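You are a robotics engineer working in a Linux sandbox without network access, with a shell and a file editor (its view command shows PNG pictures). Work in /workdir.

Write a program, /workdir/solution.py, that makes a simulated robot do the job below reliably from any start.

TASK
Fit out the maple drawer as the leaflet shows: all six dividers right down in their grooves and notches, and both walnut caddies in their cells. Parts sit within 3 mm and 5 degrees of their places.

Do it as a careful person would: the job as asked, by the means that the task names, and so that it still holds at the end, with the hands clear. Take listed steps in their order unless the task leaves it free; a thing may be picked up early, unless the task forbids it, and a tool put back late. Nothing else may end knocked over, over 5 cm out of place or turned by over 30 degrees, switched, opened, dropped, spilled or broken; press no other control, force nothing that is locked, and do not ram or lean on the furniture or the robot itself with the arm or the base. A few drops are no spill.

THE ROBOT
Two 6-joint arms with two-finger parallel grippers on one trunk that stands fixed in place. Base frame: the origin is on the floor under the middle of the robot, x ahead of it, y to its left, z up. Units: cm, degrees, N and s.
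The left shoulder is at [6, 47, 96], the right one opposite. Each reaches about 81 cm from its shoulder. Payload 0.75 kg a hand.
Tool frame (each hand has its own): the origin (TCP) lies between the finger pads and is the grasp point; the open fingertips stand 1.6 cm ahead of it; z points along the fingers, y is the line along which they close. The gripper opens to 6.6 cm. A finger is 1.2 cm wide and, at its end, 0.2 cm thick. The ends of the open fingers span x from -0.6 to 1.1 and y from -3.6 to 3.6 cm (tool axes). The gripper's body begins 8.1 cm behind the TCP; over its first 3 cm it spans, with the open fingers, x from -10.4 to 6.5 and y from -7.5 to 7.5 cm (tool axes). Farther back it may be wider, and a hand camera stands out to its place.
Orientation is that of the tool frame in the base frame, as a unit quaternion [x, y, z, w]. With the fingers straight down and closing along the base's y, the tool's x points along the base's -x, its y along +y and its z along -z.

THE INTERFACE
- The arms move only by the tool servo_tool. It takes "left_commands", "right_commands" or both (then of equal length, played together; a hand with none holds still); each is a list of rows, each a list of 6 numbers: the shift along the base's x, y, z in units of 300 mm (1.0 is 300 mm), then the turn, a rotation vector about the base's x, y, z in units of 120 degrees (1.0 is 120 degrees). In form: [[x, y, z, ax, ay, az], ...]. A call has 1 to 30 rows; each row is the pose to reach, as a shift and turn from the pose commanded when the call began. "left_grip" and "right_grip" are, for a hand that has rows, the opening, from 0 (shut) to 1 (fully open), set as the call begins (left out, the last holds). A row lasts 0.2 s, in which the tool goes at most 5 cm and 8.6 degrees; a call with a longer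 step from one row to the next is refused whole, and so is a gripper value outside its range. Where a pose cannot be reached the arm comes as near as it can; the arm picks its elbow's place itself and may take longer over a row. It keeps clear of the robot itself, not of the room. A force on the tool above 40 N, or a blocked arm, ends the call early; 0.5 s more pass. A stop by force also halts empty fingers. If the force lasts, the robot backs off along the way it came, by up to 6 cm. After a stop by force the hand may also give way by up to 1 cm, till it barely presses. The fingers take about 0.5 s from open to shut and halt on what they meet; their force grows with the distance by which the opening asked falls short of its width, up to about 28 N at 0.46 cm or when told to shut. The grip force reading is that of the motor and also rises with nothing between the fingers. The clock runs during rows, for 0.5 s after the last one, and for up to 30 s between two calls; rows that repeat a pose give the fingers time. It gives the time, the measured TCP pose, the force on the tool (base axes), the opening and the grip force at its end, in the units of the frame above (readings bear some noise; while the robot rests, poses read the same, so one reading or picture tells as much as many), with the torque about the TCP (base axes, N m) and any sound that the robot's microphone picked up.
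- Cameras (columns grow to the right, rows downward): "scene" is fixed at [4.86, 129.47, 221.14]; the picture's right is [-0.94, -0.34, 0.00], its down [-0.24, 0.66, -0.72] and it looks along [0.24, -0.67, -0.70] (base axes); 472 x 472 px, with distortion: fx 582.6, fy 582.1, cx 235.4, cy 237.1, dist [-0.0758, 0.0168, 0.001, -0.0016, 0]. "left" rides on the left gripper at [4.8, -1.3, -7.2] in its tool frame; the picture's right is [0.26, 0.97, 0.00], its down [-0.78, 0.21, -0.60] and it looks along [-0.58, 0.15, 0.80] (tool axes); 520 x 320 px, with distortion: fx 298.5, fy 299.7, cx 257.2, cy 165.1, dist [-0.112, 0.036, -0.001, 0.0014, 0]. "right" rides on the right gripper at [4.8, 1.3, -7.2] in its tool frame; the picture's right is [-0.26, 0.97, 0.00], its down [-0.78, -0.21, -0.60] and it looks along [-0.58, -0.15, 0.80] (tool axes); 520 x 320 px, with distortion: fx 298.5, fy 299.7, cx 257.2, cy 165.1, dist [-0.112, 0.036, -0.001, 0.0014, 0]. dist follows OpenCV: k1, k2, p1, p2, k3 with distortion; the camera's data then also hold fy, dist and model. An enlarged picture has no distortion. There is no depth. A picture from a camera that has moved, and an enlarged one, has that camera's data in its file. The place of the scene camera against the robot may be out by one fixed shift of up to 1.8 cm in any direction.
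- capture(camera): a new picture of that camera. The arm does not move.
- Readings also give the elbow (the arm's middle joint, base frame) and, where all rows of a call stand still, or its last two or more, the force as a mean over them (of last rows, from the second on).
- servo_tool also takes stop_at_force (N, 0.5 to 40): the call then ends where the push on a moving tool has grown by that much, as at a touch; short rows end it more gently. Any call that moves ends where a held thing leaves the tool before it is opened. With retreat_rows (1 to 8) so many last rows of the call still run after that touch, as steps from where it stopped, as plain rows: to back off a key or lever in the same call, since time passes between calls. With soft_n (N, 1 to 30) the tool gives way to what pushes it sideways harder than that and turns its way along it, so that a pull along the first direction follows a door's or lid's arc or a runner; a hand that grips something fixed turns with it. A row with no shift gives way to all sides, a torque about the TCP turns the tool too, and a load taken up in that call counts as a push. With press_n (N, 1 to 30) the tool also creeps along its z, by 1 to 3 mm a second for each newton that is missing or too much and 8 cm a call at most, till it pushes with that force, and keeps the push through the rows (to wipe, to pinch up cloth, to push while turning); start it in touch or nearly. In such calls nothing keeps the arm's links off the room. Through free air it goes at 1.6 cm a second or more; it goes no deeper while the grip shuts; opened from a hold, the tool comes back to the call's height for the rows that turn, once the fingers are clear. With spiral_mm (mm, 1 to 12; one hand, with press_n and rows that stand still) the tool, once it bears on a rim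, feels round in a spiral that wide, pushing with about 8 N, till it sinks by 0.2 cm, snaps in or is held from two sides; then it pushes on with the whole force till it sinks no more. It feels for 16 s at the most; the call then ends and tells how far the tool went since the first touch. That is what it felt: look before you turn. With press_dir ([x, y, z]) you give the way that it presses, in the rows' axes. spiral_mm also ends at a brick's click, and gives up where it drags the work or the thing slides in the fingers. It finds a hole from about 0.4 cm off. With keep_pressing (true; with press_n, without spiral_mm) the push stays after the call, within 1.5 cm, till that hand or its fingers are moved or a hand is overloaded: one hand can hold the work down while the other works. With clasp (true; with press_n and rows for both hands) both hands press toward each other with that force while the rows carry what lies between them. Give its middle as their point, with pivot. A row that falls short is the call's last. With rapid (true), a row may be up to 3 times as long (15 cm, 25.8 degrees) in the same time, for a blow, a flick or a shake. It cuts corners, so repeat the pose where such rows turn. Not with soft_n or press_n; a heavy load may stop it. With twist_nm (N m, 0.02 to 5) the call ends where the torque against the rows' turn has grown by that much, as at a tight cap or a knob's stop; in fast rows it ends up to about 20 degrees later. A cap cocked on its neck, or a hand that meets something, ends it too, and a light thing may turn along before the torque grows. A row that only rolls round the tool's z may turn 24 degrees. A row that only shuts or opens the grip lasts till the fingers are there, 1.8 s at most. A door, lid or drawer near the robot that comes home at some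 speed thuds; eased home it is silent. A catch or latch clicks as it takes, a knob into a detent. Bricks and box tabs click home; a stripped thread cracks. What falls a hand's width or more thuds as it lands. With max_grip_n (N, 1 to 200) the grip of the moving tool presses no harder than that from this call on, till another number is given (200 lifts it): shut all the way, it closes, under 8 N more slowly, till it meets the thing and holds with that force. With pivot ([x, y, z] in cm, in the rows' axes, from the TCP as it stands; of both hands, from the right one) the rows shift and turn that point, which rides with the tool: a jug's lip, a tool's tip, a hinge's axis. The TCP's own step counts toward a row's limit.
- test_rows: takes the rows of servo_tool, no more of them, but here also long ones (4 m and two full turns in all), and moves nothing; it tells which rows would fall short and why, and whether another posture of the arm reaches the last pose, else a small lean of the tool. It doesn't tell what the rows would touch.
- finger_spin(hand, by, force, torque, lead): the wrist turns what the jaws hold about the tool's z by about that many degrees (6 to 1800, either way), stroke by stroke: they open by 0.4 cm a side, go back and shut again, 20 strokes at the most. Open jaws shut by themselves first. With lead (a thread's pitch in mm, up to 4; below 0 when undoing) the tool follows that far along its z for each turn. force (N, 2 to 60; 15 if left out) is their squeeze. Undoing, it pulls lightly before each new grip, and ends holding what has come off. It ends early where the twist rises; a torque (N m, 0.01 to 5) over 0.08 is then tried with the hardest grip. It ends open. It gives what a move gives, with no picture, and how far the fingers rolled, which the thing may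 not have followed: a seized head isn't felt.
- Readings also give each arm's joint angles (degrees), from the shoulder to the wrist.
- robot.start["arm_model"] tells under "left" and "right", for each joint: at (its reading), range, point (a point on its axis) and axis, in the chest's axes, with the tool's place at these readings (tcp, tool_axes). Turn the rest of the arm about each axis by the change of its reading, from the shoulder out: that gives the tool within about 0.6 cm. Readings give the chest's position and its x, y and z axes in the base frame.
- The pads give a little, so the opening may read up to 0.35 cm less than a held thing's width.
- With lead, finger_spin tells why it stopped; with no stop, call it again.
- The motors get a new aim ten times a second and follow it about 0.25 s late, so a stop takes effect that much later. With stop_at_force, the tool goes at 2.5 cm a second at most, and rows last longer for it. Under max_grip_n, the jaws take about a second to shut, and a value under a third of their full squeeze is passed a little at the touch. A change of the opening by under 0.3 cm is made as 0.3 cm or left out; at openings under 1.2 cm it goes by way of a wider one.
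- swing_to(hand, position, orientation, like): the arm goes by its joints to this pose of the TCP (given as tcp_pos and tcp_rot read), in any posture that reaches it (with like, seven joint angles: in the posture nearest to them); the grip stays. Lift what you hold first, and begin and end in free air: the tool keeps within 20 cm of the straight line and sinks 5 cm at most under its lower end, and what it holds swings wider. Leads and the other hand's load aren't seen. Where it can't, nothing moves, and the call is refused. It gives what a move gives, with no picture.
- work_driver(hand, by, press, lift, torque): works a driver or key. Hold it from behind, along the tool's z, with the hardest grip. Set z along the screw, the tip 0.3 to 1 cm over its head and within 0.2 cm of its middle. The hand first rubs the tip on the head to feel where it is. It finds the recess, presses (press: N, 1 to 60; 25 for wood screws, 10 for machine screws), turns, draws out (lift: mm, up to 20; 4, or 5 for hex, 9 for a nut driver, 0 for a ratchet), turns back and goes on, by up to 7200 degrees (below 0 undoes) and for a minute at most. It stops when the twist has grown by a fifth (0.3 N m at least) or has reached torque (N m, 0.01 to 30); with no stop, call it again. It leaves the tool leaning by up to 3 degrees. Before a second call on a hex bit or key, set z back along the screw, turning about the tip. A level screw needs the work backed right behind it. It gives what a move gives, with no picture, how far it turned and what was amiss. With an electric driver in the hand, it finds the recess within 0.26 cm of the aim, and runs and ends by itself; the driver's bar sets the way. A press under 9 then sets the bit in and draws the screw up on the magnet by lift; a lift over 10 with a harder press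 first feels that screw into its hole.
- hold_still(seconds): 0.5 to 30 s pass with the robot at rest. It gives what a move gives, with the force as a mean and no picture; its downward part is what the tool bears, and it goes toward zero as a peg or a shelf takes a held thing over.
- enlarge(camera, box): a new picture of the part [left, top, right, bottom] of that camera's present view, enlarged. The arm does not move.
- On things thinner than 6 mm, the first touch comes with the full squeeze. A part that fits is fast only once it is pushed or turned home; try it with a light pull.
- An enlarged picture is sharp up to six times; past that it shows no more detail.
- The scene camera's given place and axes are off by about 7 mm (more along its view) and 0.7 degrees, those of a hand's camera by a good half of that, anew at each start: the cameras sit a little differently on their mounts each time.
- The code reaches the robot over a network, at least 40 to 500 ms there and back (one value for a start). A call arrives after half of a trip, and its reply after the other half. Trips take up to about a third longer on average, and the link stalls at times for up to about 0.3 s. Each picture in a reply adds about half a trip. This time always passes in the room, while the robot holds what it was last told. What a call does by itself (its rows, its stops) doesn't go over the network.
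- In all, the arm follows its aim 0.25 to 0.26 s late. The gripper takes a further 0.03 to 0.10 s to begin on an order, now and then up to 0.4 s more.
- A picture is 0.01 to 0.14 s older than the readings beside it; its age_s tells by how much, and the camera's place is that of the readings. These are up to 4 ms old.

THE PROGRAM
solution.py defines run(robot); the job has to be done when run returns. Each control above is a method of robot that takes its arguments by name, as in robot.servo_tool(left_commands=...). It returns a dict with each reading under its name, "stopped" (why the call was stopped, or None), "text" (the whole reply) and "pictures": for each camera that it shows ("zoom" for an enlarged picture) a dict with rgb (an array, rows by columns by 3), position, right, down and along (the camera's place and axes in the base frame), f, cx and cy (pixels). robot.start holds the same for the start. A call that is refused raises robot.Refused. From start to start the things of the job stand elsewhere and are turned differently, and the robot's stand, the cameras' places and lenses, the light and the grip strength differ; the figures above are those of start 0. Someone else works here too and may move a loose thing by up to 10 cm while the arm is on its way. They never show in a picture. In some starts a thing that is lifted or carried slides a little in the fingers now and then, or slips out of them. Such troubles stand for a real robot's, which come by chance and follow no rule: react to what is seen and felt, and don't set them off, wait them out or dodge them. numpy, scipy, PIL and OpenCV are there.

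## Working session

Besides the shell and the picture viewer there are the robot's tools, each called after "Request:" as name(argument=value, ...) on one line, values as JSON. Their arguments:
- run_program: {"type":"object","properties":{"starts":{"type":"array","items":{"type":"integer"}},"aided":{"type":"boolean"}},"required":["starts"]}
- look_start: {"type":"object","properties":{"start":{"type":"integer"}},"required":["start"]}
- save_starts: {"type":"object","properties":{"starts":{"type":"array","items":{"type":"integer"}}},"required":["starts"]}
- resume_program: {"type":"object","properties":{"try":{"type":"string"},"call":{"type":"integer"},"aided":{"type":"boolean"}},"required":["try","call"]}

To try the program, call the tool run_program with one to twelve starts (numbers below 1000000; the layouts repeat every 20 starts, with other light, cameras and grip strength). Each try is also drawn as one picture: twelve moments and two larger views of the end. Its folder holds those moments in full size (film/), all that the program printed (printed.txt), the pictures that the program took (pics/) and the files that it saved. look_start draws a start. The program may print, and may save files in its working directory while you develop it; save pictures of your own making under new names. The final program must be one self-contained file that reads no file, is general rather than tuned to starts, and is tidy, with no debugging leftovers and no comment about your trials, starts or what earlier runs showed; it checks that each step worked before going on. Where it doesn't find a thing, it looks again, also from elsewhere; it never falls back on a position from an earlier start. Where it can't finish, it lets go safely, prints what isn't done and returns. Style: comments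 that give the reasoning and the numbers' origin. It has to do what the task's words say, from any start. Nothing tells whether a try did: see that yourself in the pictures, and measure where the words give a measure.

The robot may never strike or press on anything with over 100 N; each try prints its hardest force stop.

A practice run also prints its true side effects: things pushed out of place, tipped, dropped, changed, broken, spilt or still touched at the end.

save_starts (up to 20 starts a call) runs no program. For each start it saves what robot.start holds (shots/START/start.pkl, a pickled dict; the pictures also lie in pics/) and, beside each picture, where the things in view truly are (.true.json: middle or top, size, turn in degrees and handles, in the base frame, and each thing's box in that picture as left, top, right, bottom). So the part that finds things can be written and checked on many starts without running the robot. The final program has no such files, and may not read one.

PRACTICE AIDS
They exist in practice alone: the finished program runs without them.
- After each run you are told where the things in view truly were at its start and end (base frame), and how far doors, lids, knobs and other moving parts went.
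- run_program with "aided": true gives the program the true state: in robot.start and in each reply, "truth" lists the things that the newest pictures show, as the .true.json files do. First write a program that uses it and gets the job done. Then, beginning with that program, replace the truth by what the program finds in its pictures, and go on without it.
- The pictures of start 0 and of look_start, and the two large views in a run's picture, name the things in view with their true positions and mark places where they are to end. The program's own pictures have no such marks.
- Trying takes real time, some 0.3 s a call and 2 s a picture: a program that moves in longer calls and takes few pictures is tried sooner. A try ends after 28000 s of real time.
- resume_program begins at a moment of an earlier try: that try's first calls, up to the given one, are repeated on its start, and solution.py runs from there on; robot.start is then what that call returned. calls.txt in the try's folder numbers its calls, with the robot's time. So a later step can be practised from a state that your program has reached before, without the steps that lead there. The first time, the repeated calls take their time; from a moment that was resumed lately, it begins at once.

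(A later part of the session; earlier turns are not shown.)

```bash
cd /workdir; cat src/p7_plan.py src/p8_fit.py; cat dev/rec.py
```

```text
# ---------------------------------------------------------------- planning

AJAR = 2.6      # the opening with which the fingers pass a plate: 9 mm to spare on each side
LIFT = 8.6      # this far above its place, a part clears the drawer's rim by over 2 cm
HALF_TURN = pose(rot(Z, np.pi))


@functools.lru_cache(maxsize=None)
def grasps(shape):
    """Costs and tool poses, in a part's axes, for pinching its upright plate from above.
    Leaning along the plate gains reach. Off the middle, the part may turn in the fingers."""
    solid = np.tile(np.eye(4), (len(shape.boxes), 1, 1)), shape.boxes[:, 0], shape.boxes[:, 1]
    pad = np.array([[x, 0, z, 0] for x in (-0.4, 0.45, 1.3) for z in (0, 1.4)])
    found = []
    for along, lean, flip in itertools.product(np.arange(-9, 9.1, 0.75), range(-40, 41, 5), (0, np.pi)):
        # The middle of the pads, 4 mm off the tool's axis, comes 1 cm below the top edge.
        G = pose(rot(Y, lean * DEG) @ rot(Z, flip) @ DOWN, (along, 0, shape.high[Z] - 1)) @ pose(p=(-0.4, 0, 0))
        if (box_distance(moved(G, np.r_[finger_balls(AJAR), HAND_BALLS]), solid) > 0.4
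                and all(box_distance(point[None], solid) < 0 for point in moved(G, pad))):
            found.append(((along / 4) ** 2 + (lean / 28) ** 2, G))
    return found


def strain(arm, T):
    """How near to a straight elbow, a straight wrist or a limit the arm is between T and above it."""
    cost = 0
    for height in (LIFT, 0):
        q = arm.angles_for(raised(T, height))
        if q is None:
            return np.inf
        bends = np.array([q[2] - arm.links.crank, q[4]]) / DEG
        cost += (np.maximum(38 - bends, 0) ** 2).sum() / 150 + (q[3] / 2) ** 2 + (q[5] / 2.8) ** 8
    return cost


class Planner(Survey):
    """Choosing hands and grasps. Neither arm reaches everything, so a part may have to be
    stood down in the drawer's middle by one hand and taken on by the other."""

    def crowding(self, arm, T, boxes):
        room = min(box_distance(arm.balls(arm.angles_for(raised(T, height)), AJAR), boxes) for height in (0, LIFT))
        return (max(1.2 - room, 0) / 0.5) ** 2 if room > 0.35 else np.inf

    def leg(self, part, start, goals):
        """The cheapest (cost, arm, grasp, goal) for one move; poses are in the drawer's axes."""
        K, boxes, options = self.drawer.pose(), self.boxes(without=[part]), []
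        for arm, (cost, G) in itertools.product(self.arms, grasps(part.shape)):
            cost += strain(arm, K @ start @ G)
            if cost < np.inf:
                options += [(cost + strain(arm, K @ goal @ G), arm, G, goal) for goal in goals]
        best = np.inf, None, None, None
        for cost, arm, G, goal in sorted(options, key=lambda option: option[0]):
            if cost >= best[0]:
                break
            cost += self.crowding(arm, K @ start @ G, boxes) + self.crowding(arm, K @ goal @ G, boxes)
            if cost < best[0]:
                best = cost, arm, G, goal
        return best

    def stands(self, part):
        """Where a part can stand for a while, with a cost where that is tight: a divider on
        the floor of a lane or cell, a caddy on top of a crossing."""
        if part.name == 'caddy':
            spots = itertools.product((FRONT_RAIL, BACK_RAIL), (-INNER, INNER), [FLOOR + TALL])
        else:
            spots = itertools.product(((FRONT_RAIL + WALL - HALF_X) / 2, (FRONT_RAIL + BACK_RAIL) / 2), [0], [FLOOR])
        boxes = self.boxes(without=[part])
        for spot, turn in itertools.product(spots, range(0, 360, 10)):
            P = pose(rot(Z, turn * DEG), spot)
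            room = box_distance(part_balls(part.shape, self.drawer.pose() @ raised(P, 1), 0.6), boxes)
            if room > 0.4:
                yield 3 * max(1 - room, 0), P

    def plan(self, part, goals):
        """The next move towards one of the goals, with the cost of all the way."""
        start = part.pose_in(self.drawer)
        best = self.leg(part, start, goals)
        if best[0] > RELAY:
            onward = [(tight + self.leg(part, stand, goals)[0], stand) for tight, stand in self.stands(part)]
            for rest, stand in sorted(onward, key=lambda option: option[0]):
                if RELAY + rest >= best[0]:
                    break
                cost, *move = self.leg(part, start, [stand])
                if RELAY + rest + cost < best[0]:
                    best = RELAY + rest + cost, *move
        return best


RELAY = 6.0     # the cost of a second move: about that of a grasp 10 cm off the middle


# ---------------------------------------------------------------- handling

class Astray(Trouble):
    """A part is not where it was believed to be."""


class Entry:
    """The way of a part into its place. It is told by the depths of the part's two bottom
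    corners below the rim, the leading one first."""

    def __init__(self, goal, half, turn):
        self.half, self.turn = half, turn
        self.mouth = goal @ turn @ pose(p=(half, 0, RIM - FLOOR))     # the leading corner, level with the rim

    def pose(self, first, second, shift=0.0, aside=0.0):
        """shift is towards the leading end; aside swings the other end sideways."""
        length = 2 * self.half
        R = rot(Z, -aside / length) @ rot(Y, (first - second) / length)
        return self.mouth @ pose(R, (shift, 0, -first)) @ pose(p=(-self.half, 0, 0)) @ self.turn

    def ends(self, P):
        """Shifts, sideways offsets and depths of the two corners, for the part at P."""
        x, y, z = apply(inv(self.mouth) @ P @ self.turn, [(self.half, 0, 0), (-self.half, 0, 0)]).T
        return x + (0, 2 * self.half), y, -z


class Fitter(Planner):
    """Taking a part, carrying it, and putting it in while the other hand's camera watches."""

    def around(self, part):
        corners = apply(part.pose(), part.shape.corners * [1.15, 1.15, 1])
        return np.r_[corners, corners - (0, 0, 3)]

    def take(self, arm, part, grasp):
        def over(height):
            return raised(part.pose() @ grasp, height)

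        self.go(arm, arm.angles_for(over(LIFT)))
        for height in (LIFT, 3.4):      # someone may have moved it meanwhile
            if height < LIFT:
                arm.line(over(height), 0.9)
            part.loosen(spread(0.05, 0.2))
            if part not in self.examine(self.photograph(arm), part):
                raise Astray(f'the {part.name} is not where it was')
        arm.grip(AJAR)
        if not arm.line(over(0), 0.5, stop_at_force=15):
            raise Astray(f'the fingers met something above the {part.name}')
        arm.grip(0)
        print('   opening', arm.opening, gap(arm.tool.pose(), over(0)) * [10, 10, 10, 57, 57, 57])  # dbg
        # The pads set the plate's plane. Within it, the pose is as good as the approach was.
        start = over(0)
        part.reset(arm.tool, inv(grasp), np.zeros(6))
        part.loosen(spread((0.25, 0.02, 0.25), (0.3, 1.5, 0.3)), grasp)
        arm.held = part
        self.check_grip(arm)
        arm.line(raised(start, 2), 0.4, free=False)
        arm.line(raised(start, LIFT), 0.9)
        self.check_grip(arm)

    @staticmethod
    def check_grip(arm):
        """Plates of 6 and 8 mm read about 1 mm thinner between the pads."""
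        if not 0.3 < arm.opening < 1.0:
            raise Astray(f'the {arm.held.name} is not in the fingers')

    def station(self, arm, part, place):
        """Send the other arm to where its camera tells most about the held part."""
        watcher, K = self.other(arm), self.drawer.pose()
        lowered = self.balls(arm, arm.angles_for(K @ place @ inv(part.local), 0))
        prior = np.diag(spread(0.3, 1.5) ** -2)
        ends = [np.c_[np.eye(3), -skew(corner)] for corner in part.shape.corners]

        def doubt(q):
            view = self.planned_view(watcher, q)
            edges = Edges(view, self.known, [part], 5)
            C = np.linalg.inv(prior + edges.slope.T * edges.precision(view) @ edges.slope)
            return sum(np.trace(A @ C @ A.T) for A in ends)

        size = part.shape.high[X]
        options = [q for q in self.viewpoints(watcher, apply(K @ place, (0, 0, 6)), (18 + size / 2, 32 + size / 2), 60)
                   if ball_distance(watcher.balls(q), lowered) > 6]
        for q in sorted(options, key=doubt)[:5]:
            route = self.route(watcher, q)
            if route and watcher.travel(route):
                return

    def watch(self, arm):
        """Measure the held part against the drawer. It turns easily in the fingers, and the
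        arm bends under a push. Gives the part's pose in the drawer's axes."""
        part = arm.held
        arm.hand.loosen(0.5 * arm.WANDER)
        for slip in (1, 5):
            self.check_grip(arm)
            part.loosen(slip * spread((0.1, 0.005, 0.1), (0.05, 1.2, 0.05)), inv(part.local))
            views = (self.photograph(camera, self.around(part)) for camera in (self.other(arm), None))
            if sum(part in self.examine(view, part) for view in views):
                return part.pose_in(self.drawer)
        raise Astray(f'the {part.name} is not seen in the fingers')

    def carry_to(self, arm, P):
        """The tool's pose that puts the held part at P, given in the drawer's axes."""
        return self.drawer.pose() @ P @ inv(arm.held.local)

    def insert(self, arm, part, goal):
        """Grooves and notches have lead-ins at their sides, but lengthwise there is half a
        millimetre of play and no lead-in, which is finer than the arm moves. So one end goes
        in first, 2 mm short of its groove's back, and is eased against that; then the rest
        follows. Each stage is looked at, and one that failed is taken back and done again."""
        if part.name == 'caddy':        # it leads against the back wall, while still above the dividers
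            ahead, tilt, play, dip = goal[X, X] > 0, 0.0, 0.15, 0.42
        elif part.name == 'short divider':      # only its front end has a groove
            ahead, tilt, play, dip = False, 0.0, 0.05, 0.5
        else:                           # pushed down nearer to the leading end, it cannot wedge
            ahead, tilt, play, dip = inv(part.local)[X, 3] > 0, 1.1, 0.05, 0.55
        entry = Entry(goal, part.shape.high[X], pose() if ahead else HALF_TURN)

        def move(first, second, shift=0.0, aside=0.0, pace=0.3, look=True):
            """Gives the depths that the two ends have reached."""
            T = self.carry_to(arm, entry.pose(first, second, shift, aside))
            arm.line(T, pace, free=first < 0, stop_at_force=20)
            before = part.pose_in(self.drawer)  # dbg
            P = self.watch(arm) if look else part.pose_in(self.drawer)
            self.note(arm, (first, second, shift, aside), entry.ends(before), entry.ends(P) if look else None)  # dbg
            return entry.ends(P)[2]

        self.go(arm, arm.angles_for(self.carry_to(arm, entry.pose(-2.8, -2.8 - tilt))))
        self.station(arm, part, goal)
        self.watch(arm)
        short, engaged = play - 0.22, False
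        for _ in range(10):
            if not engaged:
                move(-0.55, -0.55 - tilt, short, pace=0.4)
                engaged = move(dip, dip - tilt, short)[0] > dip / 2
                if not engaged:
                    continue
            # Too hard a push swings the other end aside; the readings tell by how much.
            aim = np.array([play + 0.04, 0])
            for _ in range(4):
                move(dip, dip - tilt, *aim, look=False)
                shifts, offsets, _ = entry.ends(part.pose_in(self.drawer))
                miss = np.array([min(shifts[0] - play + 0.03, 0), offsets[1]])
                if miss[0] > -0.03 and abs(miss[1]) < 0.09:
                    break
                aim -= np.clip(miss, -0.1, 0.1)
            if tilt:
                first, second = move(0.6, 0.7, *aim)
                if min(first, second) < 0.25:
                    engaged = first > 0.25
                    continue
            # The dividers' tops are 0.8 below the rim, and the notches' ends meet at 3.4.
            if all(move(depth, depth, shift, pace=0.4).min() > depth - 0.6
                   for depth, shift in ((1.7, aim[0] - 0.04), (4.3, 0), (RIM - FLOOR + 0.15, 0))):
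                return
            engaged = False
        raise Trouble(f'the {part.name} does not go in')

    def set_down(self, arm, part, place):
        self.go(arm, arm.angles_for(self.carry_to(arm, raised(place, RIM + 2.8 - place[Z, 3]))))
        self.station(arm, part, place)
        self.watch(arm)
        for height in (0.7, -0.15):
            arm.line(self.carry_to(arm, raised(place, height)), 0.5, free=height > 0, stop_at_force=20)
            P = self.watch(arm)
            print('   stand', height, gap(P, place) * [10, 10, 10, 57, 57, 57])  # dbg

    def release(self, arm, part):
        part.reset(self.drawer, part.pose_in(self.drawer), spread(0.15, 1.0))
        arm.held = None
        arm.grip(AJAR)
        start = arm.tool.pose()
        arm.line(raised(start, 3.5), 0.5)
        arm.line(raised(start, 7.5), 1.0)
        arm.grip(OPEN)
        for camera in (self.other(arm), None, arm):
            self.examine(self.photograph(camera, self.around(part) if camera is not arm else None), part)

    def fit_in(self, part, goals):
        for _ in range(4):
            cost, arm, grasp, place = self.plan(part, goals)
            print(part.name, f'cost {cost:.1f}', arm.name, grasp[:3, 3], place[:3, 3], len(self.robot.calls))  # dbg
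            try:
                self.take(arm, part, grasp)
                final = any(place is goal for goal in goals)
                (self.insert if final else self.set_down)(arm, part, place)
            except Astray as trouble:
                print(trouble)
                arm.held = None
                part.reset(self.drawer, part.pose_in(self.drawer), np.zeros(6))
                arm.grip(AJAR)
                arm.line(raised(arm.tool.pose(), 6), 0.9)
                arm.grip(OPEN)
                self.locate(part)
                continue
            self.release(arm, part)
            print('   left at', gap(part.pose_in(self.drawer), place) * [10, 10, 10, 57, 57, 57])  # dbg
            if final:
                return


def places():
    """Where each part belongs, in the leaflet's order. Rails and caddies fit either way round."""
    def both_ways(P):
        return [P, P @ HALF_TURN]
    return ([both_ways(pose(rot(Z, np.pi / 2), (x, 0, FLOOR))) for x in (BACK_RAIL, FRONT_RAIL)]
            + [[pose(p=(x, side * y, FLOOR))] for x, y in ((0, INNER), (SHORT_AT, OUTER)) for side in (1, -1)]
            + [both_ways(pose(p=(CELL[X], side * CELL[Y], FLOOR))) for side in (-1, 1)])


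# ---- development only
import pickle, os, time
class Recorder:
    def __init__(s,robot):
        s._r=robot; s.Refused=robot.Refused; s.start=robot.start; s.calls=[]
    def __getattr__(s,name):
        f=getattr(s._r,name)
        def call(**kw):
            r=f(**kw); s.calls.append((name,kw,r)); return r
        return call
    def save(s): pickle.dump(dict(start=s.start,calls=s.calls),open('log.pkl','wb'))
np.set_printoptions(precision=2,suppress=True,linewidth=200)
def draw(view,sc=2):
    im=np.clip(view.rgb,0,255).astype(np.uint8); im[view.hidden]=im[view.hidden]//2+np.array([0,0,70],np.uint8)
    im=cv2.resize(im,None,fx=sc,fy=sc,interpolation=cv2.INTER_CUBIC)
    return im
def overlay(w,view,sc=2):
    im=draw(view,sc); e=Edges(view,w.known,w.known[1:],5)
    for p in e.pixel: cv2.circle(im,tuple(np.round((p+.5)*sc-.5).astype(int)),1,(0,255,0),-1)
    return im
_examine=Workplace.examine
DEV=dict(n=0,save=True,dir='.')
def examine(self,view,subject=None,**kw):
    t=time.process_time(); b=self.blur(view,self.drawer); good=_examine(self,view,subject,**kw); DEV['n']+=1
    cam='scene' if view.frame is self.scene else ([a.name for a in self.arms if a.hand is view.frame]+['pinned'])[0]
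    print(f"  look {DEV['n']} call {len(getattr(self.robot,'calls',[]))} {cam} f{view.f:.0f} blur {b:.0f}",' '.join(f"{k.name[:3]}{'' if k in good else '!'}:{a:.2f}/{n}" for k,(a,n) in view.found.items() if n),f'{time.process_time()-t:.1f}s')
    if DEV['save']: cv2.imwrite(f"{DEV['dir']}/v{DEV['n']:03d}.jpg",overlay(self,view)[...,::-1])
    return good
Workplace.examine=examine
def truth_of(robot,name,near):
    tr=[c[2]['truth'] for c in robot.calls[-6:] if c[2].get('truth')]
    key={'two-notch divider':'two-notch'}.get(name,name)
    ts=[t for t in (tr[-1] if tr else []) if key in t['name']]
    if not ts: return ''
    t=min(ts,key=lambda t:norm(np.array(t['centre'])-near)); return f"{t['centre']} {t['yaw']} {t['tilt']} {t['foot_top_z']}"
def note(self,arm,target,before,after):
    f=lambda e:'s%5.1f y%5.1f%5.1f d%5.1f%5.1f'%(10*e[0][0],*10*e[1],*10*e[2]); G=inv(arm.held.local)
    print('@  %5.1f%5.1f%5.1f%5.1f |'%tuple(10*np.array(target)),f(before),'->',f(after) if after else '',f'lean {np.arctan2(G[0,2],-G[2,2])/DEG:.1f}',G[[0,2],3],truth_of(self.robot,arm.held.name,arm.held.pose()[:3,3]) if after else '')
Fitter.note=note
class Saver(pickle.Pickler):
    def persistent_id(s,o):
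        if isinstance(o,Recorder): return 'robot'
        if isinstance(o,type) and globals().get(o.__name__) is o: return 'class:'+o.__name__
        if isinstance(o,Shape): return 'shape:'+[k for k,v in SHAPES.items() if v is o][0]
def checkpoint(w,tag):
    Saver(open(f'state_{tag}.pkl','wb')).dump((w,len(w.robot.calls)+DEV.get('base',0),{k:v for k,v in w.robot.start.items()})); print('checkpoint',tag,'at call',len(w.robot.calls)+DEV.get('base',0))
def restore(path,robot):
    class L(pickle.Unpickler):
        def persistent_load(s,k): return robot if k=='robot' else globals()[k[6:]] if k.startswith('class:') else SHAPES[k[6:]]
    w,n,start=L(open(path,'rb')).load(); DEV['base']=n; now=robot.start; robot.start=start
    return w,now
class End(BaseException): pass
class Replay:
    Refused=RuntimeError
    def __init__(s,path): L=pickle.load(open(path,'rb')); s.start=L['start']; s.log=L['calls']; s.n=0
    def __getattr__(s,name):
        def call(**kw):
            if s.n>=len(s.log): raise End
            n,k,r=s.log[s.n]; s.n+=1
            assert n==name and k.keys()==kw.keys(),(s.n,n,name,k.keys(),kw.keys())
            return r
        return call
```

```bash
cd /workdir; ls runs; grep -v '^  look' runs/012_start4/printed.txt | cut -c1-170 | head -170
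```

```text
002_start1
003_start0
004_start3
005_start3
006_start12
006_start3
006_start6
007_start3
007_start7
008_start14
008_start3
008_start7
009_start4
010_start15
010_start4
010_start5
011_start1
011_start4
012_start1
012_start4
kit True [39.62  0.01 75.17 -0.   -0.    0.01]
   colour 237.90818584315664 [39.62 34.66 74.77  1.73 -5.21 48.11]
   edges True [39.4  34.48 75.15 -0.29 -0.38 46.9 ]
   colour 70.39420874535153 [ 52.59  35.2   75.19  -4.12 -18.2   31.81]
   edges True [51.18 35.13 75.25 -0.13 -0.91 31.14]
checkpoint 0 at call 49
two-notch divider cost 0.9 left [1.14 0.   3.9 ] [6.1 0.  0.6] 49
   opening 0.54 [ 0.99 -0.81  0.6  -0.2  -0.08 -0.09]
@   -5.5-16.5 -1.7  0.0 | s  1.1 y  0.3  1.4 d -4.0-11.6 -> s  0.7 y -0.2  0.9 d -5.3-13.4 lean -14.8 [1.3  3.73] [42.6, -1.4, 85.0] 90.0 2 [82.1, 88.0]
@    5.5 -5.5 -1.7  0.0 | s -1.2 y  0.4 -0.0 d  9.2 -1.2 -> s -0.6 y  0.4  0.6 d  9.7  1.0 lean -15.1 [1.26 3.85] [42.5, -1.5, 83.6] 90.0 2 [80.6, 86.5]
@    5.5 -5.5  0.9  0.0 | s  0.8 y  0.7  0.3 d  6.2 -5.8 ->  lean -15.1 [1.26 3.85] 
@    6.0  7.0  0.9  0.0 | s  1.1 y -0.4  0.3 d  6.2  7.1 -> s  0.6 y -0.4 -0.1 d  9.5  3.9 lean -13.9 [1.23 3.88] [42.6, -1.4, 83.4] 90.0 1 [80.6, 86.2]
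@   17.0 17.0  0.5  0.0 | s  0.5 y -0.8 -0.4 d 15.7 16.5 -> s  0.5 y -0.6 -0.4 d 15.8 16.4 lean -13.8 [1.23 3.89] [42.6, -1.5, 82.5] 90.0 0 [79.9, 85.0]
@   43.0 43.0  0.0  0.0 | s  0.5 y  0.6 -0.5 d 43.6 43.6 -> s  0.1 y  0.4 -0.3 d 42.6 44.3 lean -14.1 [1.28 3.87] [42.6, -1.5, 79.7] 90.0 0 [77.2, 82.2]
@   59.5 59.5  0.0  0.0 | s -0.9 y -0.3 -0.8 d 58.1 56.7 -> s -0.6 y -0.1 -0.7 d 58.1 58.2 lean -14.4 [1.27 3.93] [42.6, -1.6, 78.3] 90.0 0 [75.8, 80.8]
   left at [ 0.3  -0.33 -0.04  0.11 -0.25  0.15]
checkpoint 1 at call 89
four-notch divider cost 0.0 left [0.4 0.  4. ] [-4.1  0.   0.6] 89
   opening 0.5 [-0.23 -0.25  1.38 -0.25  0.07  0.46]
@   -5.5-16.5 -1.7  0.0 | s -1.9 y  0.0  0.5 d-11.4-20.9 -> s -1.6 y -0.2  0.8 d-11.6-20.0 lean -0.0 [0.32 4.06] [32.4, -1.4, 85.7] -90.0 2 [82.7, 88.6]
@    5.5 -5.5 -1.7  0.0 | s -1.7 y -1.0 -0.6 d  9.0 -3.2 -> s -2.1 y -0.5 -1.0 d  8.6 -4.2 lean 0.1 [0.36 4.  ] [32.3, -1.4, 83.9] -90.0 2 [80.7, 87.0]
@    5.5 -5.5  0.9  0.0 | s  0.3 y -0.0 -0.7 d  8.8 -4.8 ->  lean 0.1 [0.36 4.  ] 
@    6.0  7.0  0.9  0.0 | s  0.6 y  0.6 -0.6 d  9.8 10.0 -> s  0.8 y  0.1 -0.1 d 10.0 10.9 lean -0.1 [0.35 4.04] [32.4, -1.6, 83.0] -90.0 0 [80.5, 85.6]
@   17.0 17.0  0.5  0.0 | s -0.0 y -0.0 -0.3 d 15.8 15.4 -> s  0.1 y -0.1 -0.2 d 15.0 15.8 lean -0.3 [0.35 4.02] [32.4, -1.5, 82.6] -90.0 0 [80.0, 85.1]
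@   43.0 43.0  0.0  0.0 | s -0.2 y -0.0 -0.4 d 45.4 44.7 -> s -0.2 y -0.1 -0.2 d 44.7 45.4 lean -0.6 [0.36 4.02] [32.4, -1.5, 79.6] -90.0 0 [77.0, 82.1]
@   59.5 59.5  0.0  0.0 | s  1.0 y  0.3 -0.2 d 57.1 58.4 -> s  0.9 y  0.0 -0.3 d 57.8 58.0 lean -0.4 [0.36 4.04] [32.4, -1.6, 78.3] -90.0 0 [75.8, 80.8]
   left at [-0.27 -0.78  0.07 -0.02  0.33  0.07]
checkpoint 2 at call 130
cross divider cost 0.9 right [-0.36  0.    4.07] [0.  5.1 0.6] 130
   opening 0.5 [ 0.84  1.27  1.21  0.09 -0.15  0.28]
@   -5.5-16.5 -1.7  0.0 | s -0.8 y  1.1  1.2 d -3.0-13.1 -> s -0.7 y  1.8  1.9 d -2.8-13.2 lean 10.3 [-0.27  4.23] [36.5, 3.4, 84.9] 0.0 3 [81.8, 88.0]
@    5.5 -5.5 -1.7  0.0 | s -1.6 y  0.6  1.2 d  8.1 -2.9 -> s -2.1 y  0.2  0.3 d  8.3 -2.7 lean 10.3 [-0.31  4.26] [36.6, 3.6, 83.8] 0.0 3 [80.7, 86.9]
@    5.5 -5.5  0.9  0.0 | s  0.2 y  1.4  2.4 d  6.1 -4.5 ->  lean 10.3 [-0.31  4.26] 
@    5.5 -5.5  0.9 -1.0 | s -0.1 y  1.0  1.1 d  3.3 -7.6 ->  lean 10.3 [-0.31  4.26] 
@    5.5 -5.5  1.2 -2.0 | s  0.3 y  1.3  0.4 d  5.2 -5.4 ->  lean 10.3 [-0.31  4.26] 
@    6.0  7.0  1.2 -2.0 | s  0.5 y  0.4 -0.9 d  7.7  8.7 -> s  0.9 y  0.2 -0.2 d  7.6  8.0 lean 10.1 [-0.27  4.22] [36.4, 3.6, 83.3] 0.0 0 [80.8, 85.8]
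@   17.0 17.0  0.8  0.0 | s  0.0 y  0.2  0.1 d 18.5 18.2 -> s  0.0 y  0.2  0.1 d 19.0 18.4 lean 10.1 [-0.26  4.24] [36.5, 3.6, 82.2] 0.0 0 [79.7, 84.8]
@   43.0 43.0  0.0  0.0 | s  0.1 y  0.6  1.1 d 45.4 45.2 -> s  0.1 y  0.9  1.4 d 45.1 45.4 lean 10.2 [-0.27  4.24] [36.5, 3.6, 79.3] 0.0 2 [76.5, 82.2]
@   59.5 59.5  0.0  0.0 | s  0.0 y  0.4  0.2 d 55.4 54.8 -> s  0.5 y  0.3 -0.2 d 57.2 57.4 lean 10.4 [-0.24  4.45] [36.5, 3.6, 78.4] 0.0 0 [75.8, 80.9]
   left at [ 0.   -0.07 -0.29  0.13 -0.2   0.27]
checkpoint 3 at call 173
cross divider cost 0.0 right [0.4 0.  4. ] [ 0.  -5.1  0.6] 173
   opening 0.5 [ 1.77  1.18  1.1   0.09 -0.19  0.18]
@   -5.5-16.5 -1.7  0.0 | s -0.3 y -0.0  0.6 d -3.5-14.2 -> s -0.4 y -0.4  0.3 d -3.5-14.1 lean -0.1 [0.52 4.09] [36.5, -6.6, 85.0] 0.0 2 [81.9, 88.0]
@    5.5 -5.5 -1.7  0.0 | s -4.6 y -0.7 -1.0 d  6.4 -5.5 -> s -3.7 y -0.8 -0.8 d  4.0 -3.8 lean -1.0 [0.5  4.05] [36.2, -6.7, 84.1] 0.0 2 [81.2, 86.9]
@    5.5 -5.5  0.9  0.0 | s -3.5 y  0.7 -0.4 d  6.8 -6.6 ->  lean -1.0 [0.5  4.05] 
@    5.5 -5.5  1.9  0.4 | s -3.0 y  1.9  2.5 d  6.7 -6.9 ->  lean -1.0 [0.5  4.05] 
@    5.5 -5.5  2.9 -0.6 | s -2.9 y  3.2  1.9 d  6.5 -6.8 ->  lean -1.0 [0.5  4.05] 
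@    5.5 -5.5  3.9 -1.6 | s -2.5 y  3.4  0.3 d  5.2 -8.7 ->  lean -1.0 [0.5  4.05] 
@    6.0  7.0  4.9 -1.9 | s -1.9 y  4.0  1.7 d  4.0  2.6 -> s -3.2 y  3.6  2.2 d  7.6 -0.6 lean 0.5 [0.51 4.08] [36.3, -6.3, 83.7] 0.0 2 [80.8, 86.6]
@    5.5 -5.5  0.9  0.0 | s -3.3 y  1.8  0.9 d  7.9 -4.9 ->  lean 0.5 [0.51 4.08] 
@    5.5 -5.5  1.9 -0.9 | s -3.3 y  2.3 -0.2 d  7.1 -5.4 ->  lean 0.5 [0.51 4.08] 
@    5.5 -5.5  2.9 -0.8 | s -3.2 y  1.2 -0.7 d  7.3 -5.8 ->  lean 0.5 [0.51 4.08] 
@    5.5 -5.5  3.9 -0.1 | s -3.2 y  1.4 -0.1 d  7.9 -6.1 ->  lean 0.5 [0.51 4.08] 
@    6.0  7.0  4.9 -0.0 | s -2.3 y  3.7  1.8 d  4.9  3.2 -> s -3.3 y  3.2  2.4 d  8.5 -0.8 lean 2.3 [0.48 4.07] [36.3, -6.3, 83.7] 0.0 2 [80.7, 86.6]
@    5.5 -5.5  0.9  0.0 | s -3.1 y  1.5  1.5 d  7.6 -5.6 ->  lean 2.3 [0.48 4.07] 
@    5.5 -5.5  1.9 -1.0 | s -2.8 y  1.9  0.8 d  7.2 -5.7 ->  lean 2.3 [0.48 4.07] 
@    5.5 -5.5  2.9 -1.8 | s -2.8 y  2.4  0.3 d  7.2 -5.7 ->  lean 2.3 [0.48 4.07] 
@    5.5 -5.5  3.9 -2.1 | s -2.7 y  2.3 -1.2 d  7.7 -5.4 ->  lean 2.3 [0.48 4.07] 
@    6.0  7.0  4.9 -1.1 | s -1.6 y  4.1  2.0 d  5.1  4.0 -> s -3.5 y  4.1  1.7 d 10.3 -0.8 lean 4.5 [0.49 4.12] [36.3, -6.3, 83.6] 1.0 2 [80.6, 86.6]
@    5.5 -5.5  0.9  0.0 | s -3.6 y  1.8  1.2 d  8.1 -4.7 ->  lean 4.5 [0.49 4.12] 
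@    5.5 -5.5  1.9 -1.0 | s -3.3 y  0.3 -0.9 d  7.8 -5.2 ->  lean 4.5 [0.49 4.12] 
@    5.5 -5.5  2.9 -0.1 | s -3.4 y  1.5  1.1 d  8.3 -5.2 ->  lean 4.5 [0.49 4.12] 
@    5.5 -5.5  3.9 -1.1 | s -3.4 y  2.4  1.2 d  8.0 -5.5 ->  lean 4.5 [0.49 4.12] 
@    6.0  7.0  4.9 -2.1 | s -2.1 y  3.0  0.1 d  4.9  3.3 -> s -3.2 y  2.6  0.7 d  8.3 -0.4 lean 6.1 [0.48 4.11] [36.3, -6.5, 83.7] 0.0 2 [80.7, 86.6]
@    5.5 -5.5  0.9  0.0 | s -2.9 y  2.4  2.2 d  4.1 -8.2 ->  lean 6.1 [0.48 4.11] 
@    5.5 -5.5  1.9 -1.0 | s -3.0 y  1.6  0.0 d  5.6 -6.5 ->  lean 6.1 [0.48 4.11] 
@    5.5 -5.5  2.9 -1.0 | s -3.0 y  2.1  0.5 d  7.8 -5.9 ->  lean 6.1 [0.48 4.11] 
@    5.5 -5.5  3.9 -1.5 | s -2.9 y  4.4  1.0 d  6.9 -6.6 ->  lean 6.1 [0.48 4.11] 
@    6.0  7.0  4.9 -2.5 | s -2.1 y  4.5  0.4 d  4.8  3.8 -> s -3.2 y  4.2  0.6 d  8.8 -0.5 lean 8.0 [0.45 4.11] [36.3, -6.4, 83.6] 1.0 2 [80.7, 86.6]
@    5.5 -5.5  0.9  0.0 | s -3.3 y  0.3 -1.3 d  7.4 -5.0 ->  lean 8.0 [0.45 4.11] 
@    5.5 -5.5  1.9  1.0 | s -3.1 y  0.7  1.4 d  6.9 -6.4 ->  lean 8.0 [0.45 4.11] 
@    5.5 -5.5  2.9  0.0 | s -3.2 y  1.7  1.5 d  7.3 -6.2 ->  lean 8.0 [0.45 4.11] 
@    5.5 -5.5  3.9 -1.0 | s -3.1 y  2.5  1.7 d  7.1 -6.4 ->  lean 8.0 [0.45 4.11] 
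@    6.0  7.0  4.9 -2.0 | s -2.0 y  4.4  1.2 d  4.2  3.4 -> s -3.2 y  3.8  1.0 d  7.9 -0.6 lean 9.7 [0.44 4.1 ] [36.3, -6.4, 83.7] 1.0 2 [80.8, 86.6]
@    5.5 -5.5  0.9  0.0 | s -3.5 y -0.2 -0.4 d  7.5 -5.1 ->  lean 9.7 [0.44 4.1 ] 
@    5.5 -5.5  1.9  0.4 | s  0.1 y -1.0 -1.3 d  7.1 -4.5 ->  lean 9.7 [0.44 4.1 ] 
@    5.5 -5.5  2.0  1.4 | s  0.2 y -1.7 -0.1 d  6.3 -5.4 ->  lean 9.7 [0.44 4.1 ] 
@    6.0  7.0  2.0  1.4 | s  1.1 y -0.5  1.5 d  6.0  6.6 -> s  0.8 y  0.2  0.7 d  7.2  6.1 lean 10.1 [0.44 4.14] [36.6, -6.5, 83.4] 0.0 0 [80.9, 85.9]
@   17.0 17.0  1.6  0.0 | s  0.3 y -0.8  0.3 d 17.0 16.9 -> s  0.5 y -0.5 -0.2 d 16.6 17.4 lean 9.9 [0.43 4.15] [36.6, -6.6, 82.4] 0.0 0 [79.8, 84.9]
@   43.0 43.0  0.0  0.0 | s -0.4 y -0.8  0.3 d 43.4 43.8 -> s -0.2 y -0.5 -0.1 d 43.5 44.1 lean 9.9 [0.42 4.16] [36.5, -6.6, 79.7] 0.0 0 [77.1, 82.3]
@   59.5 59.5  0.0  0.0 | s -0.0 y -0.8  0.4 d 57.5 58.3 -> s -0.5 y -0.7  0.2 d 58.6 56.9 lean 10.4 [0.43 4.15] [36.5, -6.6, 78.3] 0.0 0 [75.8, 80.8]
   left at [-0.59 -0.06  0.4  -0.17 -0.08  0.23]
checkpoint 4 at call 257
short divider cost 4.9 right [-1.11  0.    4.1 ] [-7.6 10.2  0.6] 257
   opening 0.5 [ 1.27  1.02  0.26  0.02 -0.25  0.14]
@   -5.5 -5.5 -1.7  0.0 | s -1.7 y  1.7  2.2 d -4.3 -4.5 -> s -1.7 y  1.8  2.5 d -4.4 -4.8 lean 15.3 [-1.05  4.2 ] [29.1, 8.5, 84.5] 0.0 0 [82.0, 87.1]
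@    5.0  5.0 -1.7  0.0 | s -3.3 y  2.6  3.2 d  6.0  6.3 -> s -3.7 y  1.3  2.1 d  5.7  5.8 lean 15.2 [-1.09  4.16] [29.3, 8.6, 83.5] 0.0 0 [81.0, 86.0]
@    5.0  5.0  0.9  0.0 | s -3.6 y  2.3  2.9 d  7.5  7.0 ->  lean 15.2 [-1.09  4.16] 
@    5.0  5.0  1.9 -1.0 | s -3.6 y  1.3  0.9 d  4.5  4.0 ->  lean 15.2 [-1.09  4.16] 
@    5.0  5.0  2.9 -1.9 | s -3.6 y  0.9  0.2 d  4.2  3.6 ->  lean 15.2 [-1.09  4.16] 
@    5.0  5.0  3.9 -2.1 | s -3.5 y  3.4  2.4 d  7.3  6.7 ->  lean 15.2 [-1.09  4.16] 
@   17.0 17.0  4.5  0.0 | s -2.4 y  0.2  1.0 d 13.2 12.4 -> s -3.2 y  0.5  1.5 d 16.0 10.5 lean 12.6 [-0.97  4.25] [29.2, 8.6, 82.8] 1.0 4 [79.9, 85.6]
@   -5.5 -5.5 -1.7  0.0 | s  0.1 y  0.3  0.7 d -4.3 -4.3 -> s -0.1 y  0.6  1.0 d -4.7 -5.2 lean 12.2 [-0.97  4.19] [29.0, 8.7, 84.6] 1.0 1 [82.0, 87.2]
@    5.0  5.0 -1.7  0.0 | s -0.2 y  1.0  1.3 d  5.6  5.8 -> s -0.6 y  1.1  1.2 d  5.9  6.1 lean 12.3 [-1.    4.22] [29.0, 8.6, 83.5] 1.0 0 [81.0, 86.1]
@    5.0  5.0  0.9  0.0 | s  0.5 y  0.0  0.3 d  7.0  7.0 ->  lean 12.3 [-1.    4.22] 
@   17.0 17.0  0.5  0.0 | s  0.8 y  0.8  0.6 d 16.4 16.4 -> s  0.5 y  1.0  0.7 d 16.3 16.5 lean 12.4 [-1.04  4.21] [28.9, 8.7, 82.5] 1.0 0 [80.0, 85.1]
@   43.0 43.0  0.0  0.0 | s -0.1 y -0.2 -0.1 d 36.2 36.0 -> s -0.5 y -0.0  0.0 d 37.3 34.0 lean 10.7 [-0.95  4.2 ] [28.9, 8.7, 80.5] 1.0 2 [77.8, 83.2]
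@   -5.5 -5.5 -1.7  0.0 | s -1.0 y  1.6  1.4 d -2.0 -1.8 -> s -1.2 y  0.7  0.5 d -1.8 -2.2 lean 10.3 [-0.95  4.19] [29.1, 8.7, 84.0] 1.0 0 [81.5, 86.5]
@    5.0  5.0 -1.7  0.0 | s -2.0 y -1.1 -1.3 d -0.1 -0.3 -> s -1.7 y -0.5 -0.9 d -0.8 -0.2 lean 10.8 [-0.95  4.15] [29.1, 8.8, 84.1] 1.0 0 [81.6, 86.6]
@   -5.5 -5.5 -1.7  0.0 | s -2.3 y  1.1  1.4 d -7.5 -7.6 -> s -2.6 y  0.8  1.2 d -7.7 -7.9 lean 10.7 [-0.97  4.13] [29.2, 8.6, 84.9] 0.0 1 [82.3, 87.4]
@    5.0  5.0 -1.7  0.0 | s -0.8 y -0.4 -0.4 d  7.2  7.4 -> s -0.3 y -0.1 -0.2 d  7.5  8.1 lean 11.0 [-0.95  4.17] [29.0, 8.7, 83.3] 1.0 0 [80.8, 85.8]
@    5.0  5.0  0.9  0.0 | s -0.5 y  0.9  1.2 d  6.8  7.1 ->  lean 11.0 [-0.95  4.17] 
@    5.0  5.0  1.6 -1.0 | s  1.0 y  0.8 -0.0 d  6.8  6.7 ->  lean 11.0 [-0.95  4.17] 
@   17.0 17.0  1.2  0.0 | s  0.8 y  1.0  0.8 d 17.3 17.3 -> s  0.4 y  1.0  0.8 d 17.1 16.7 lean 10.8 [-0.97  4.14] [28.9, 8.7, 82.4] 0.0 1 [79.9, 85.0]
@   43.0 43.0  0.0  0.0 | s  0.5 y  0.6  0.3 d 43.9 43.9 -> s  0.1 y  0.6  0.3 d 44.1 44.2 lean 10.8 [-1.01  4.16] [28.9, 8.7, 79.7] 1.0 0 [77.2, 82.2]
@   59.5 59.5  0.0  0.0 | s -1.0 y  0.0  0.2 d 56.8 56.8 -> s -0.4 y  0.0  0.2 d 56.9 57.6 lean 11.2 [-0.98  4.2 ] [29.0, 8.7, 78.4] 0.0 0 [75.9, 80.9]
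   left at [ 0.47 -0.03 -0.29  0.1  -0.16  0.47]
checkpoint 5 at call 329
short divider cost 1.9 right [0.4 0.  4. ] [ -7.6 -10.2   0.6] 329
   opening 0.5 [ 2.52  0.37  1.17 -0.05 -0.2  -0.02]
@   -5.5 -5.5 -1.7  0.0 | s -1.5 y  0.5  0.8 d -5.6 -5.5 -> s -1.7 y  0.8  1.1 d -5.2 -5.5 lean 0.2 [0.66 4.09] [29.1, -11.8, 84.6] 0.0 0 [82.1, 87.1]
@    5.0  5.0 -1.7  0.0 | s -2.4 y  0.9  1.0 d  3.2  3.4 -> s -2.7 y  0.5  0.8 d  3.0  3.6 lean 0.5 [0.61 4.1 ] [29.3, -11.8, 83.7] 0.0 0 [81.2, 86.2]
@    5.0  5.0  0.9  0.0 | s -2.7 y -0.3  0.2 d  4.5  4.2 ->  lean 0.5 [0.61 4.1 ] 
@    5.0  5.0  1.9 -0.2 | s  0.3 y  0.5  0.4 d  5.1  5.0 ->  lean 0.5 [0.61 4.1 ] 
@   17.0 17.0  1.5  0.0 | s -0.1 y -0.4  0.0 d 16.3 16.3 -> s  0.7 y -0.1  0.3 d 15.5 16.2 lean 0.9 [0.67 4.06] [28.9, -11.7, 82.4] 0.0 1 [79.9, 85.0]
@   43.0 43.0  0.0  0.0 | s -0.5 y -0.7 -0.9 d 34.8 34.9 -> s -0.4 y -0.4 -0.6 d 35.6 35.1 lean 0.5 [0.7  4.11] [29.0, -11.7, 80.5] 1.0 1 [77.9, 83.2]
@   -5.5 -5.5 -1.7  0.0 | s -2.8 y -1.7 -1.7 d -6.3 -6.2 -> s -4.0 y -1.7 -1.8 d -5.3 -7.2 lean -0.6 [0.66 4.1 ] [29.3, -11.5, 84.7] 0.0 1 [82.1, 87.3]
@    5.0  5.0 -1.7  0.0 | s -2.0 y  0.8  1.1 d  5.5  5.4 -> s -1.9 y  0.8  1.0 d  5.0  4.9 lean -0.7 [0.67 4.05] [29.2, -11.8, 83.6] 0.0 0 [81.0, 86.1]
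@    5.0  5.0  0.9  0.0 | s  0.4 y  1.1  0.9 d  5.3  5.1 ->  lean -0.7 [0.67 4.05] 
@   17.0 17.0  0.5  0.0 | s  0.3 y  0.5  0.3 d 17.8 17.6 -> s  0.8 y  0.5  0.2 d 17.7 18.2 lean -0.3 [0.7  4.08] [28.9, -11.7, 82.3] 0.0 0 [79.8, 84.8]
@   43.0 43.0  0.0  0.0 | s  0.2 y  0.1 -0.1 d 42.6 42.4 -> s -0.1 y  0.3  0.2 d 42.8 42.9 lean -0.1 [0.66 4.11] [29.0, -11.7, 79.8] 0.0 1 [77.2, 82.3]
@   59.5 59.5  0.0  0.0 | s -0.7 y -0.0 -0.1 d 57.4 57.4 -> s -0.5 y -0.3 -0.3 d 56.7 57.0 lean 0.1 [0.67 4.06] [29.0, -11.7, 78.3] 0.0 1 [75.8, 80.9]
   left at [-0.19 -0.2   0.27 -0.33  0.92 -0.24]
checkpoint 6 at call 379
caddy cost 6.2 left [0.4 0.  4.6] [-4.1  5.1  5.6] 379
   opening 0.72 [ 0.24  0.28  0.93  0.08  0.19 -0.2 ]
   stand 0.7 [ 1.15  0.5   7.01  0.47 -0.18  0.02]
   stand -0.15 [-0.15 -0.22 -1.28 -0.03 -0.03 -0.13]
   left at [-0.44  0.04 -2.23  0.8   0.62  0.01]
caddy cost 0.1 right [0.35 0.   4.63] [  9.35 -10.35   0.6 ] 408
   opening 0.72 [-0.2  -2.74 -0.22 -0.57  0.16 -0.02]
@   -5.5 -5.5 -0.7  0.0 | s -1.6 y -0.0  0.1 d -4.1 -4.2 -> s -2.2 y -0.2  0.0 d -2.8 -3.3 lean -3.9 [0.74 4.73] [45.6, -11.7, 84.9] -90.0 0 [82.0, 87.7]
@    4.2  4.2 -0.7  0.0 | s  0.2 y  1.0  0.9 d  5.1  5.3 -> s -0.7 y  1.4  1.3 d  3.9  4.1 lean -3.9 [0.66 4.62] [45.7, -11.7, 84.0] -90.0 1 [81.2, 86.9]
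@    4.2  4.2  1.9  0.0 | s  1.3 y -1.1 -1.3 d  5.4  5.3 ->  lean -3.9 [0.66 4.62] 
@    4.2  4.2  1.9  1.0 | s  1.1 y -2.2 -1.3 d  5.1  4.9 ->  lean -3.9 [0.66 4.62] 
@    4.2  4.2  2.0  2.0 | s  1.3 y  0.4  2.1 d  4.9  4.6 ->  lean -3.9 [0.66 4.62] 
@    4.2  4.2  2.0  1.0 | s  1.8 y  0.8  1.6 d  6.4  6.4 ->  lean -3.9 [0.66 4.62] 
@   17.0 17.0  1.6  0.0 | s  1.2 y -1.4 -1.3 d 16.9 16.5 -> s  1.2 y -1.2 -1.1 d 17.0 16.5 lean -4.0 [0.66 4.62] [46.0, -11.9, 82.8] -90.0 0 [79.9, 85.6]
@   43.0 43.0  0.0  0.0 | s  0.2 y  0.1  0.0 d 42.6 42.4 -> s  0.1 y -0.2 -0.2 d 42.4 42.3 lean -3.9 [0.65 4.61] [45.9, -11.8, 80.2] -90.0 0 [77.4, 83.0]
@   59.5 59.5  0.0  0.0 | s  0.6 y  0.7  0.5 d 57.8 58.0 -> s -0.5 y  0.5  0.3 d 57.5 58.0 lean -3.5 [0.52 4.6 ] [45.9, -11.8, 78.6] -90.0 0 [75.8, 81.4]
   left at [ 0.35  0.17 -0.42 -0.52 -0.21  0.15]
checkpoint 7 at call 450
caddy cost 0.0 left [0.4 0.  4.6] [ 9.35 10.35  0.6 ] 450
   opening 0.72 [ 0.91 -1.26 -0.32 -0.27 -0.22 -0.24]
@   -5.5 -5.5 -0.7  0.0 | s -1.6 y  0.4  0.5 d -3.3 -3.5 -> s -2.2 y -0.0  0.2 d -2.6 -3.2 lean -1.0 [0.39 4.53] [45.6, 8.9, 84.7] -90.0 1 [81.9, 87.5]
@    4.2  4.2 -0.7  0.0 | s  0.6 y -0.7 -0.7 d  5.0  5.2 -> s  0.5 y -0.4 -0.5 d  5.4  5.3 lean -0.8 [0.38 4.56] [45.9, 8.8, 83.9] -90.0 0 [81.1, 86.7]
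@    4.2  4.2  1.9  0.0 | s  1.7 y  0.4  0.4 d  5.5  5.4 ->  lean -0.8 [0.38 4.56] 
@   17.0 17.0  1.5  0.0 | s -0.2 y -0.4 -0.3 d 18.7 18.4 -> s  0.2 y -0.5 -0.5 d 18.5 18.3 lean -0.8 [0.34 4.55] [45.8, 8.8, 82.6] -90.0 0 [79.8, 85.4]
@   43.0 43.0  0.0  0.0 | s  0.1 y -1.0 -1.1 d 44.7 44.8 -> s  0.3 y -1.2 -1.2 d 44.4 44.9 lean -1.3 [0.36 4.53] [45.8, 8.8, 80.0] -90.0 0 [77.1, 82.8]
@   59.5 59.5  0.0  0.0 | s -0.8 y -0.0  0.1 d 57.7 57.7 -> s -0.5 y -0.1 -0.0 d 57.3 57.6 lean -1.6 [0.36 4.51] [45.7, 8.9, 78.7] -90.0 0 [75.8, 81.5]
   left at [-1.89 -0.18 -0.43 -0.    0.72  0.05]
[[-0.02 -0.1   0.1   0.    0.07  0.12]
 [-0.   -0.08  0.2  -0.02  0.3   0.  ]]
[[-0.05  0.08 -0.14 -0.05  0.17 -0.08]
 [ 0.02 -0.07  0.12 -0.06  0.08 -0.05]]
```

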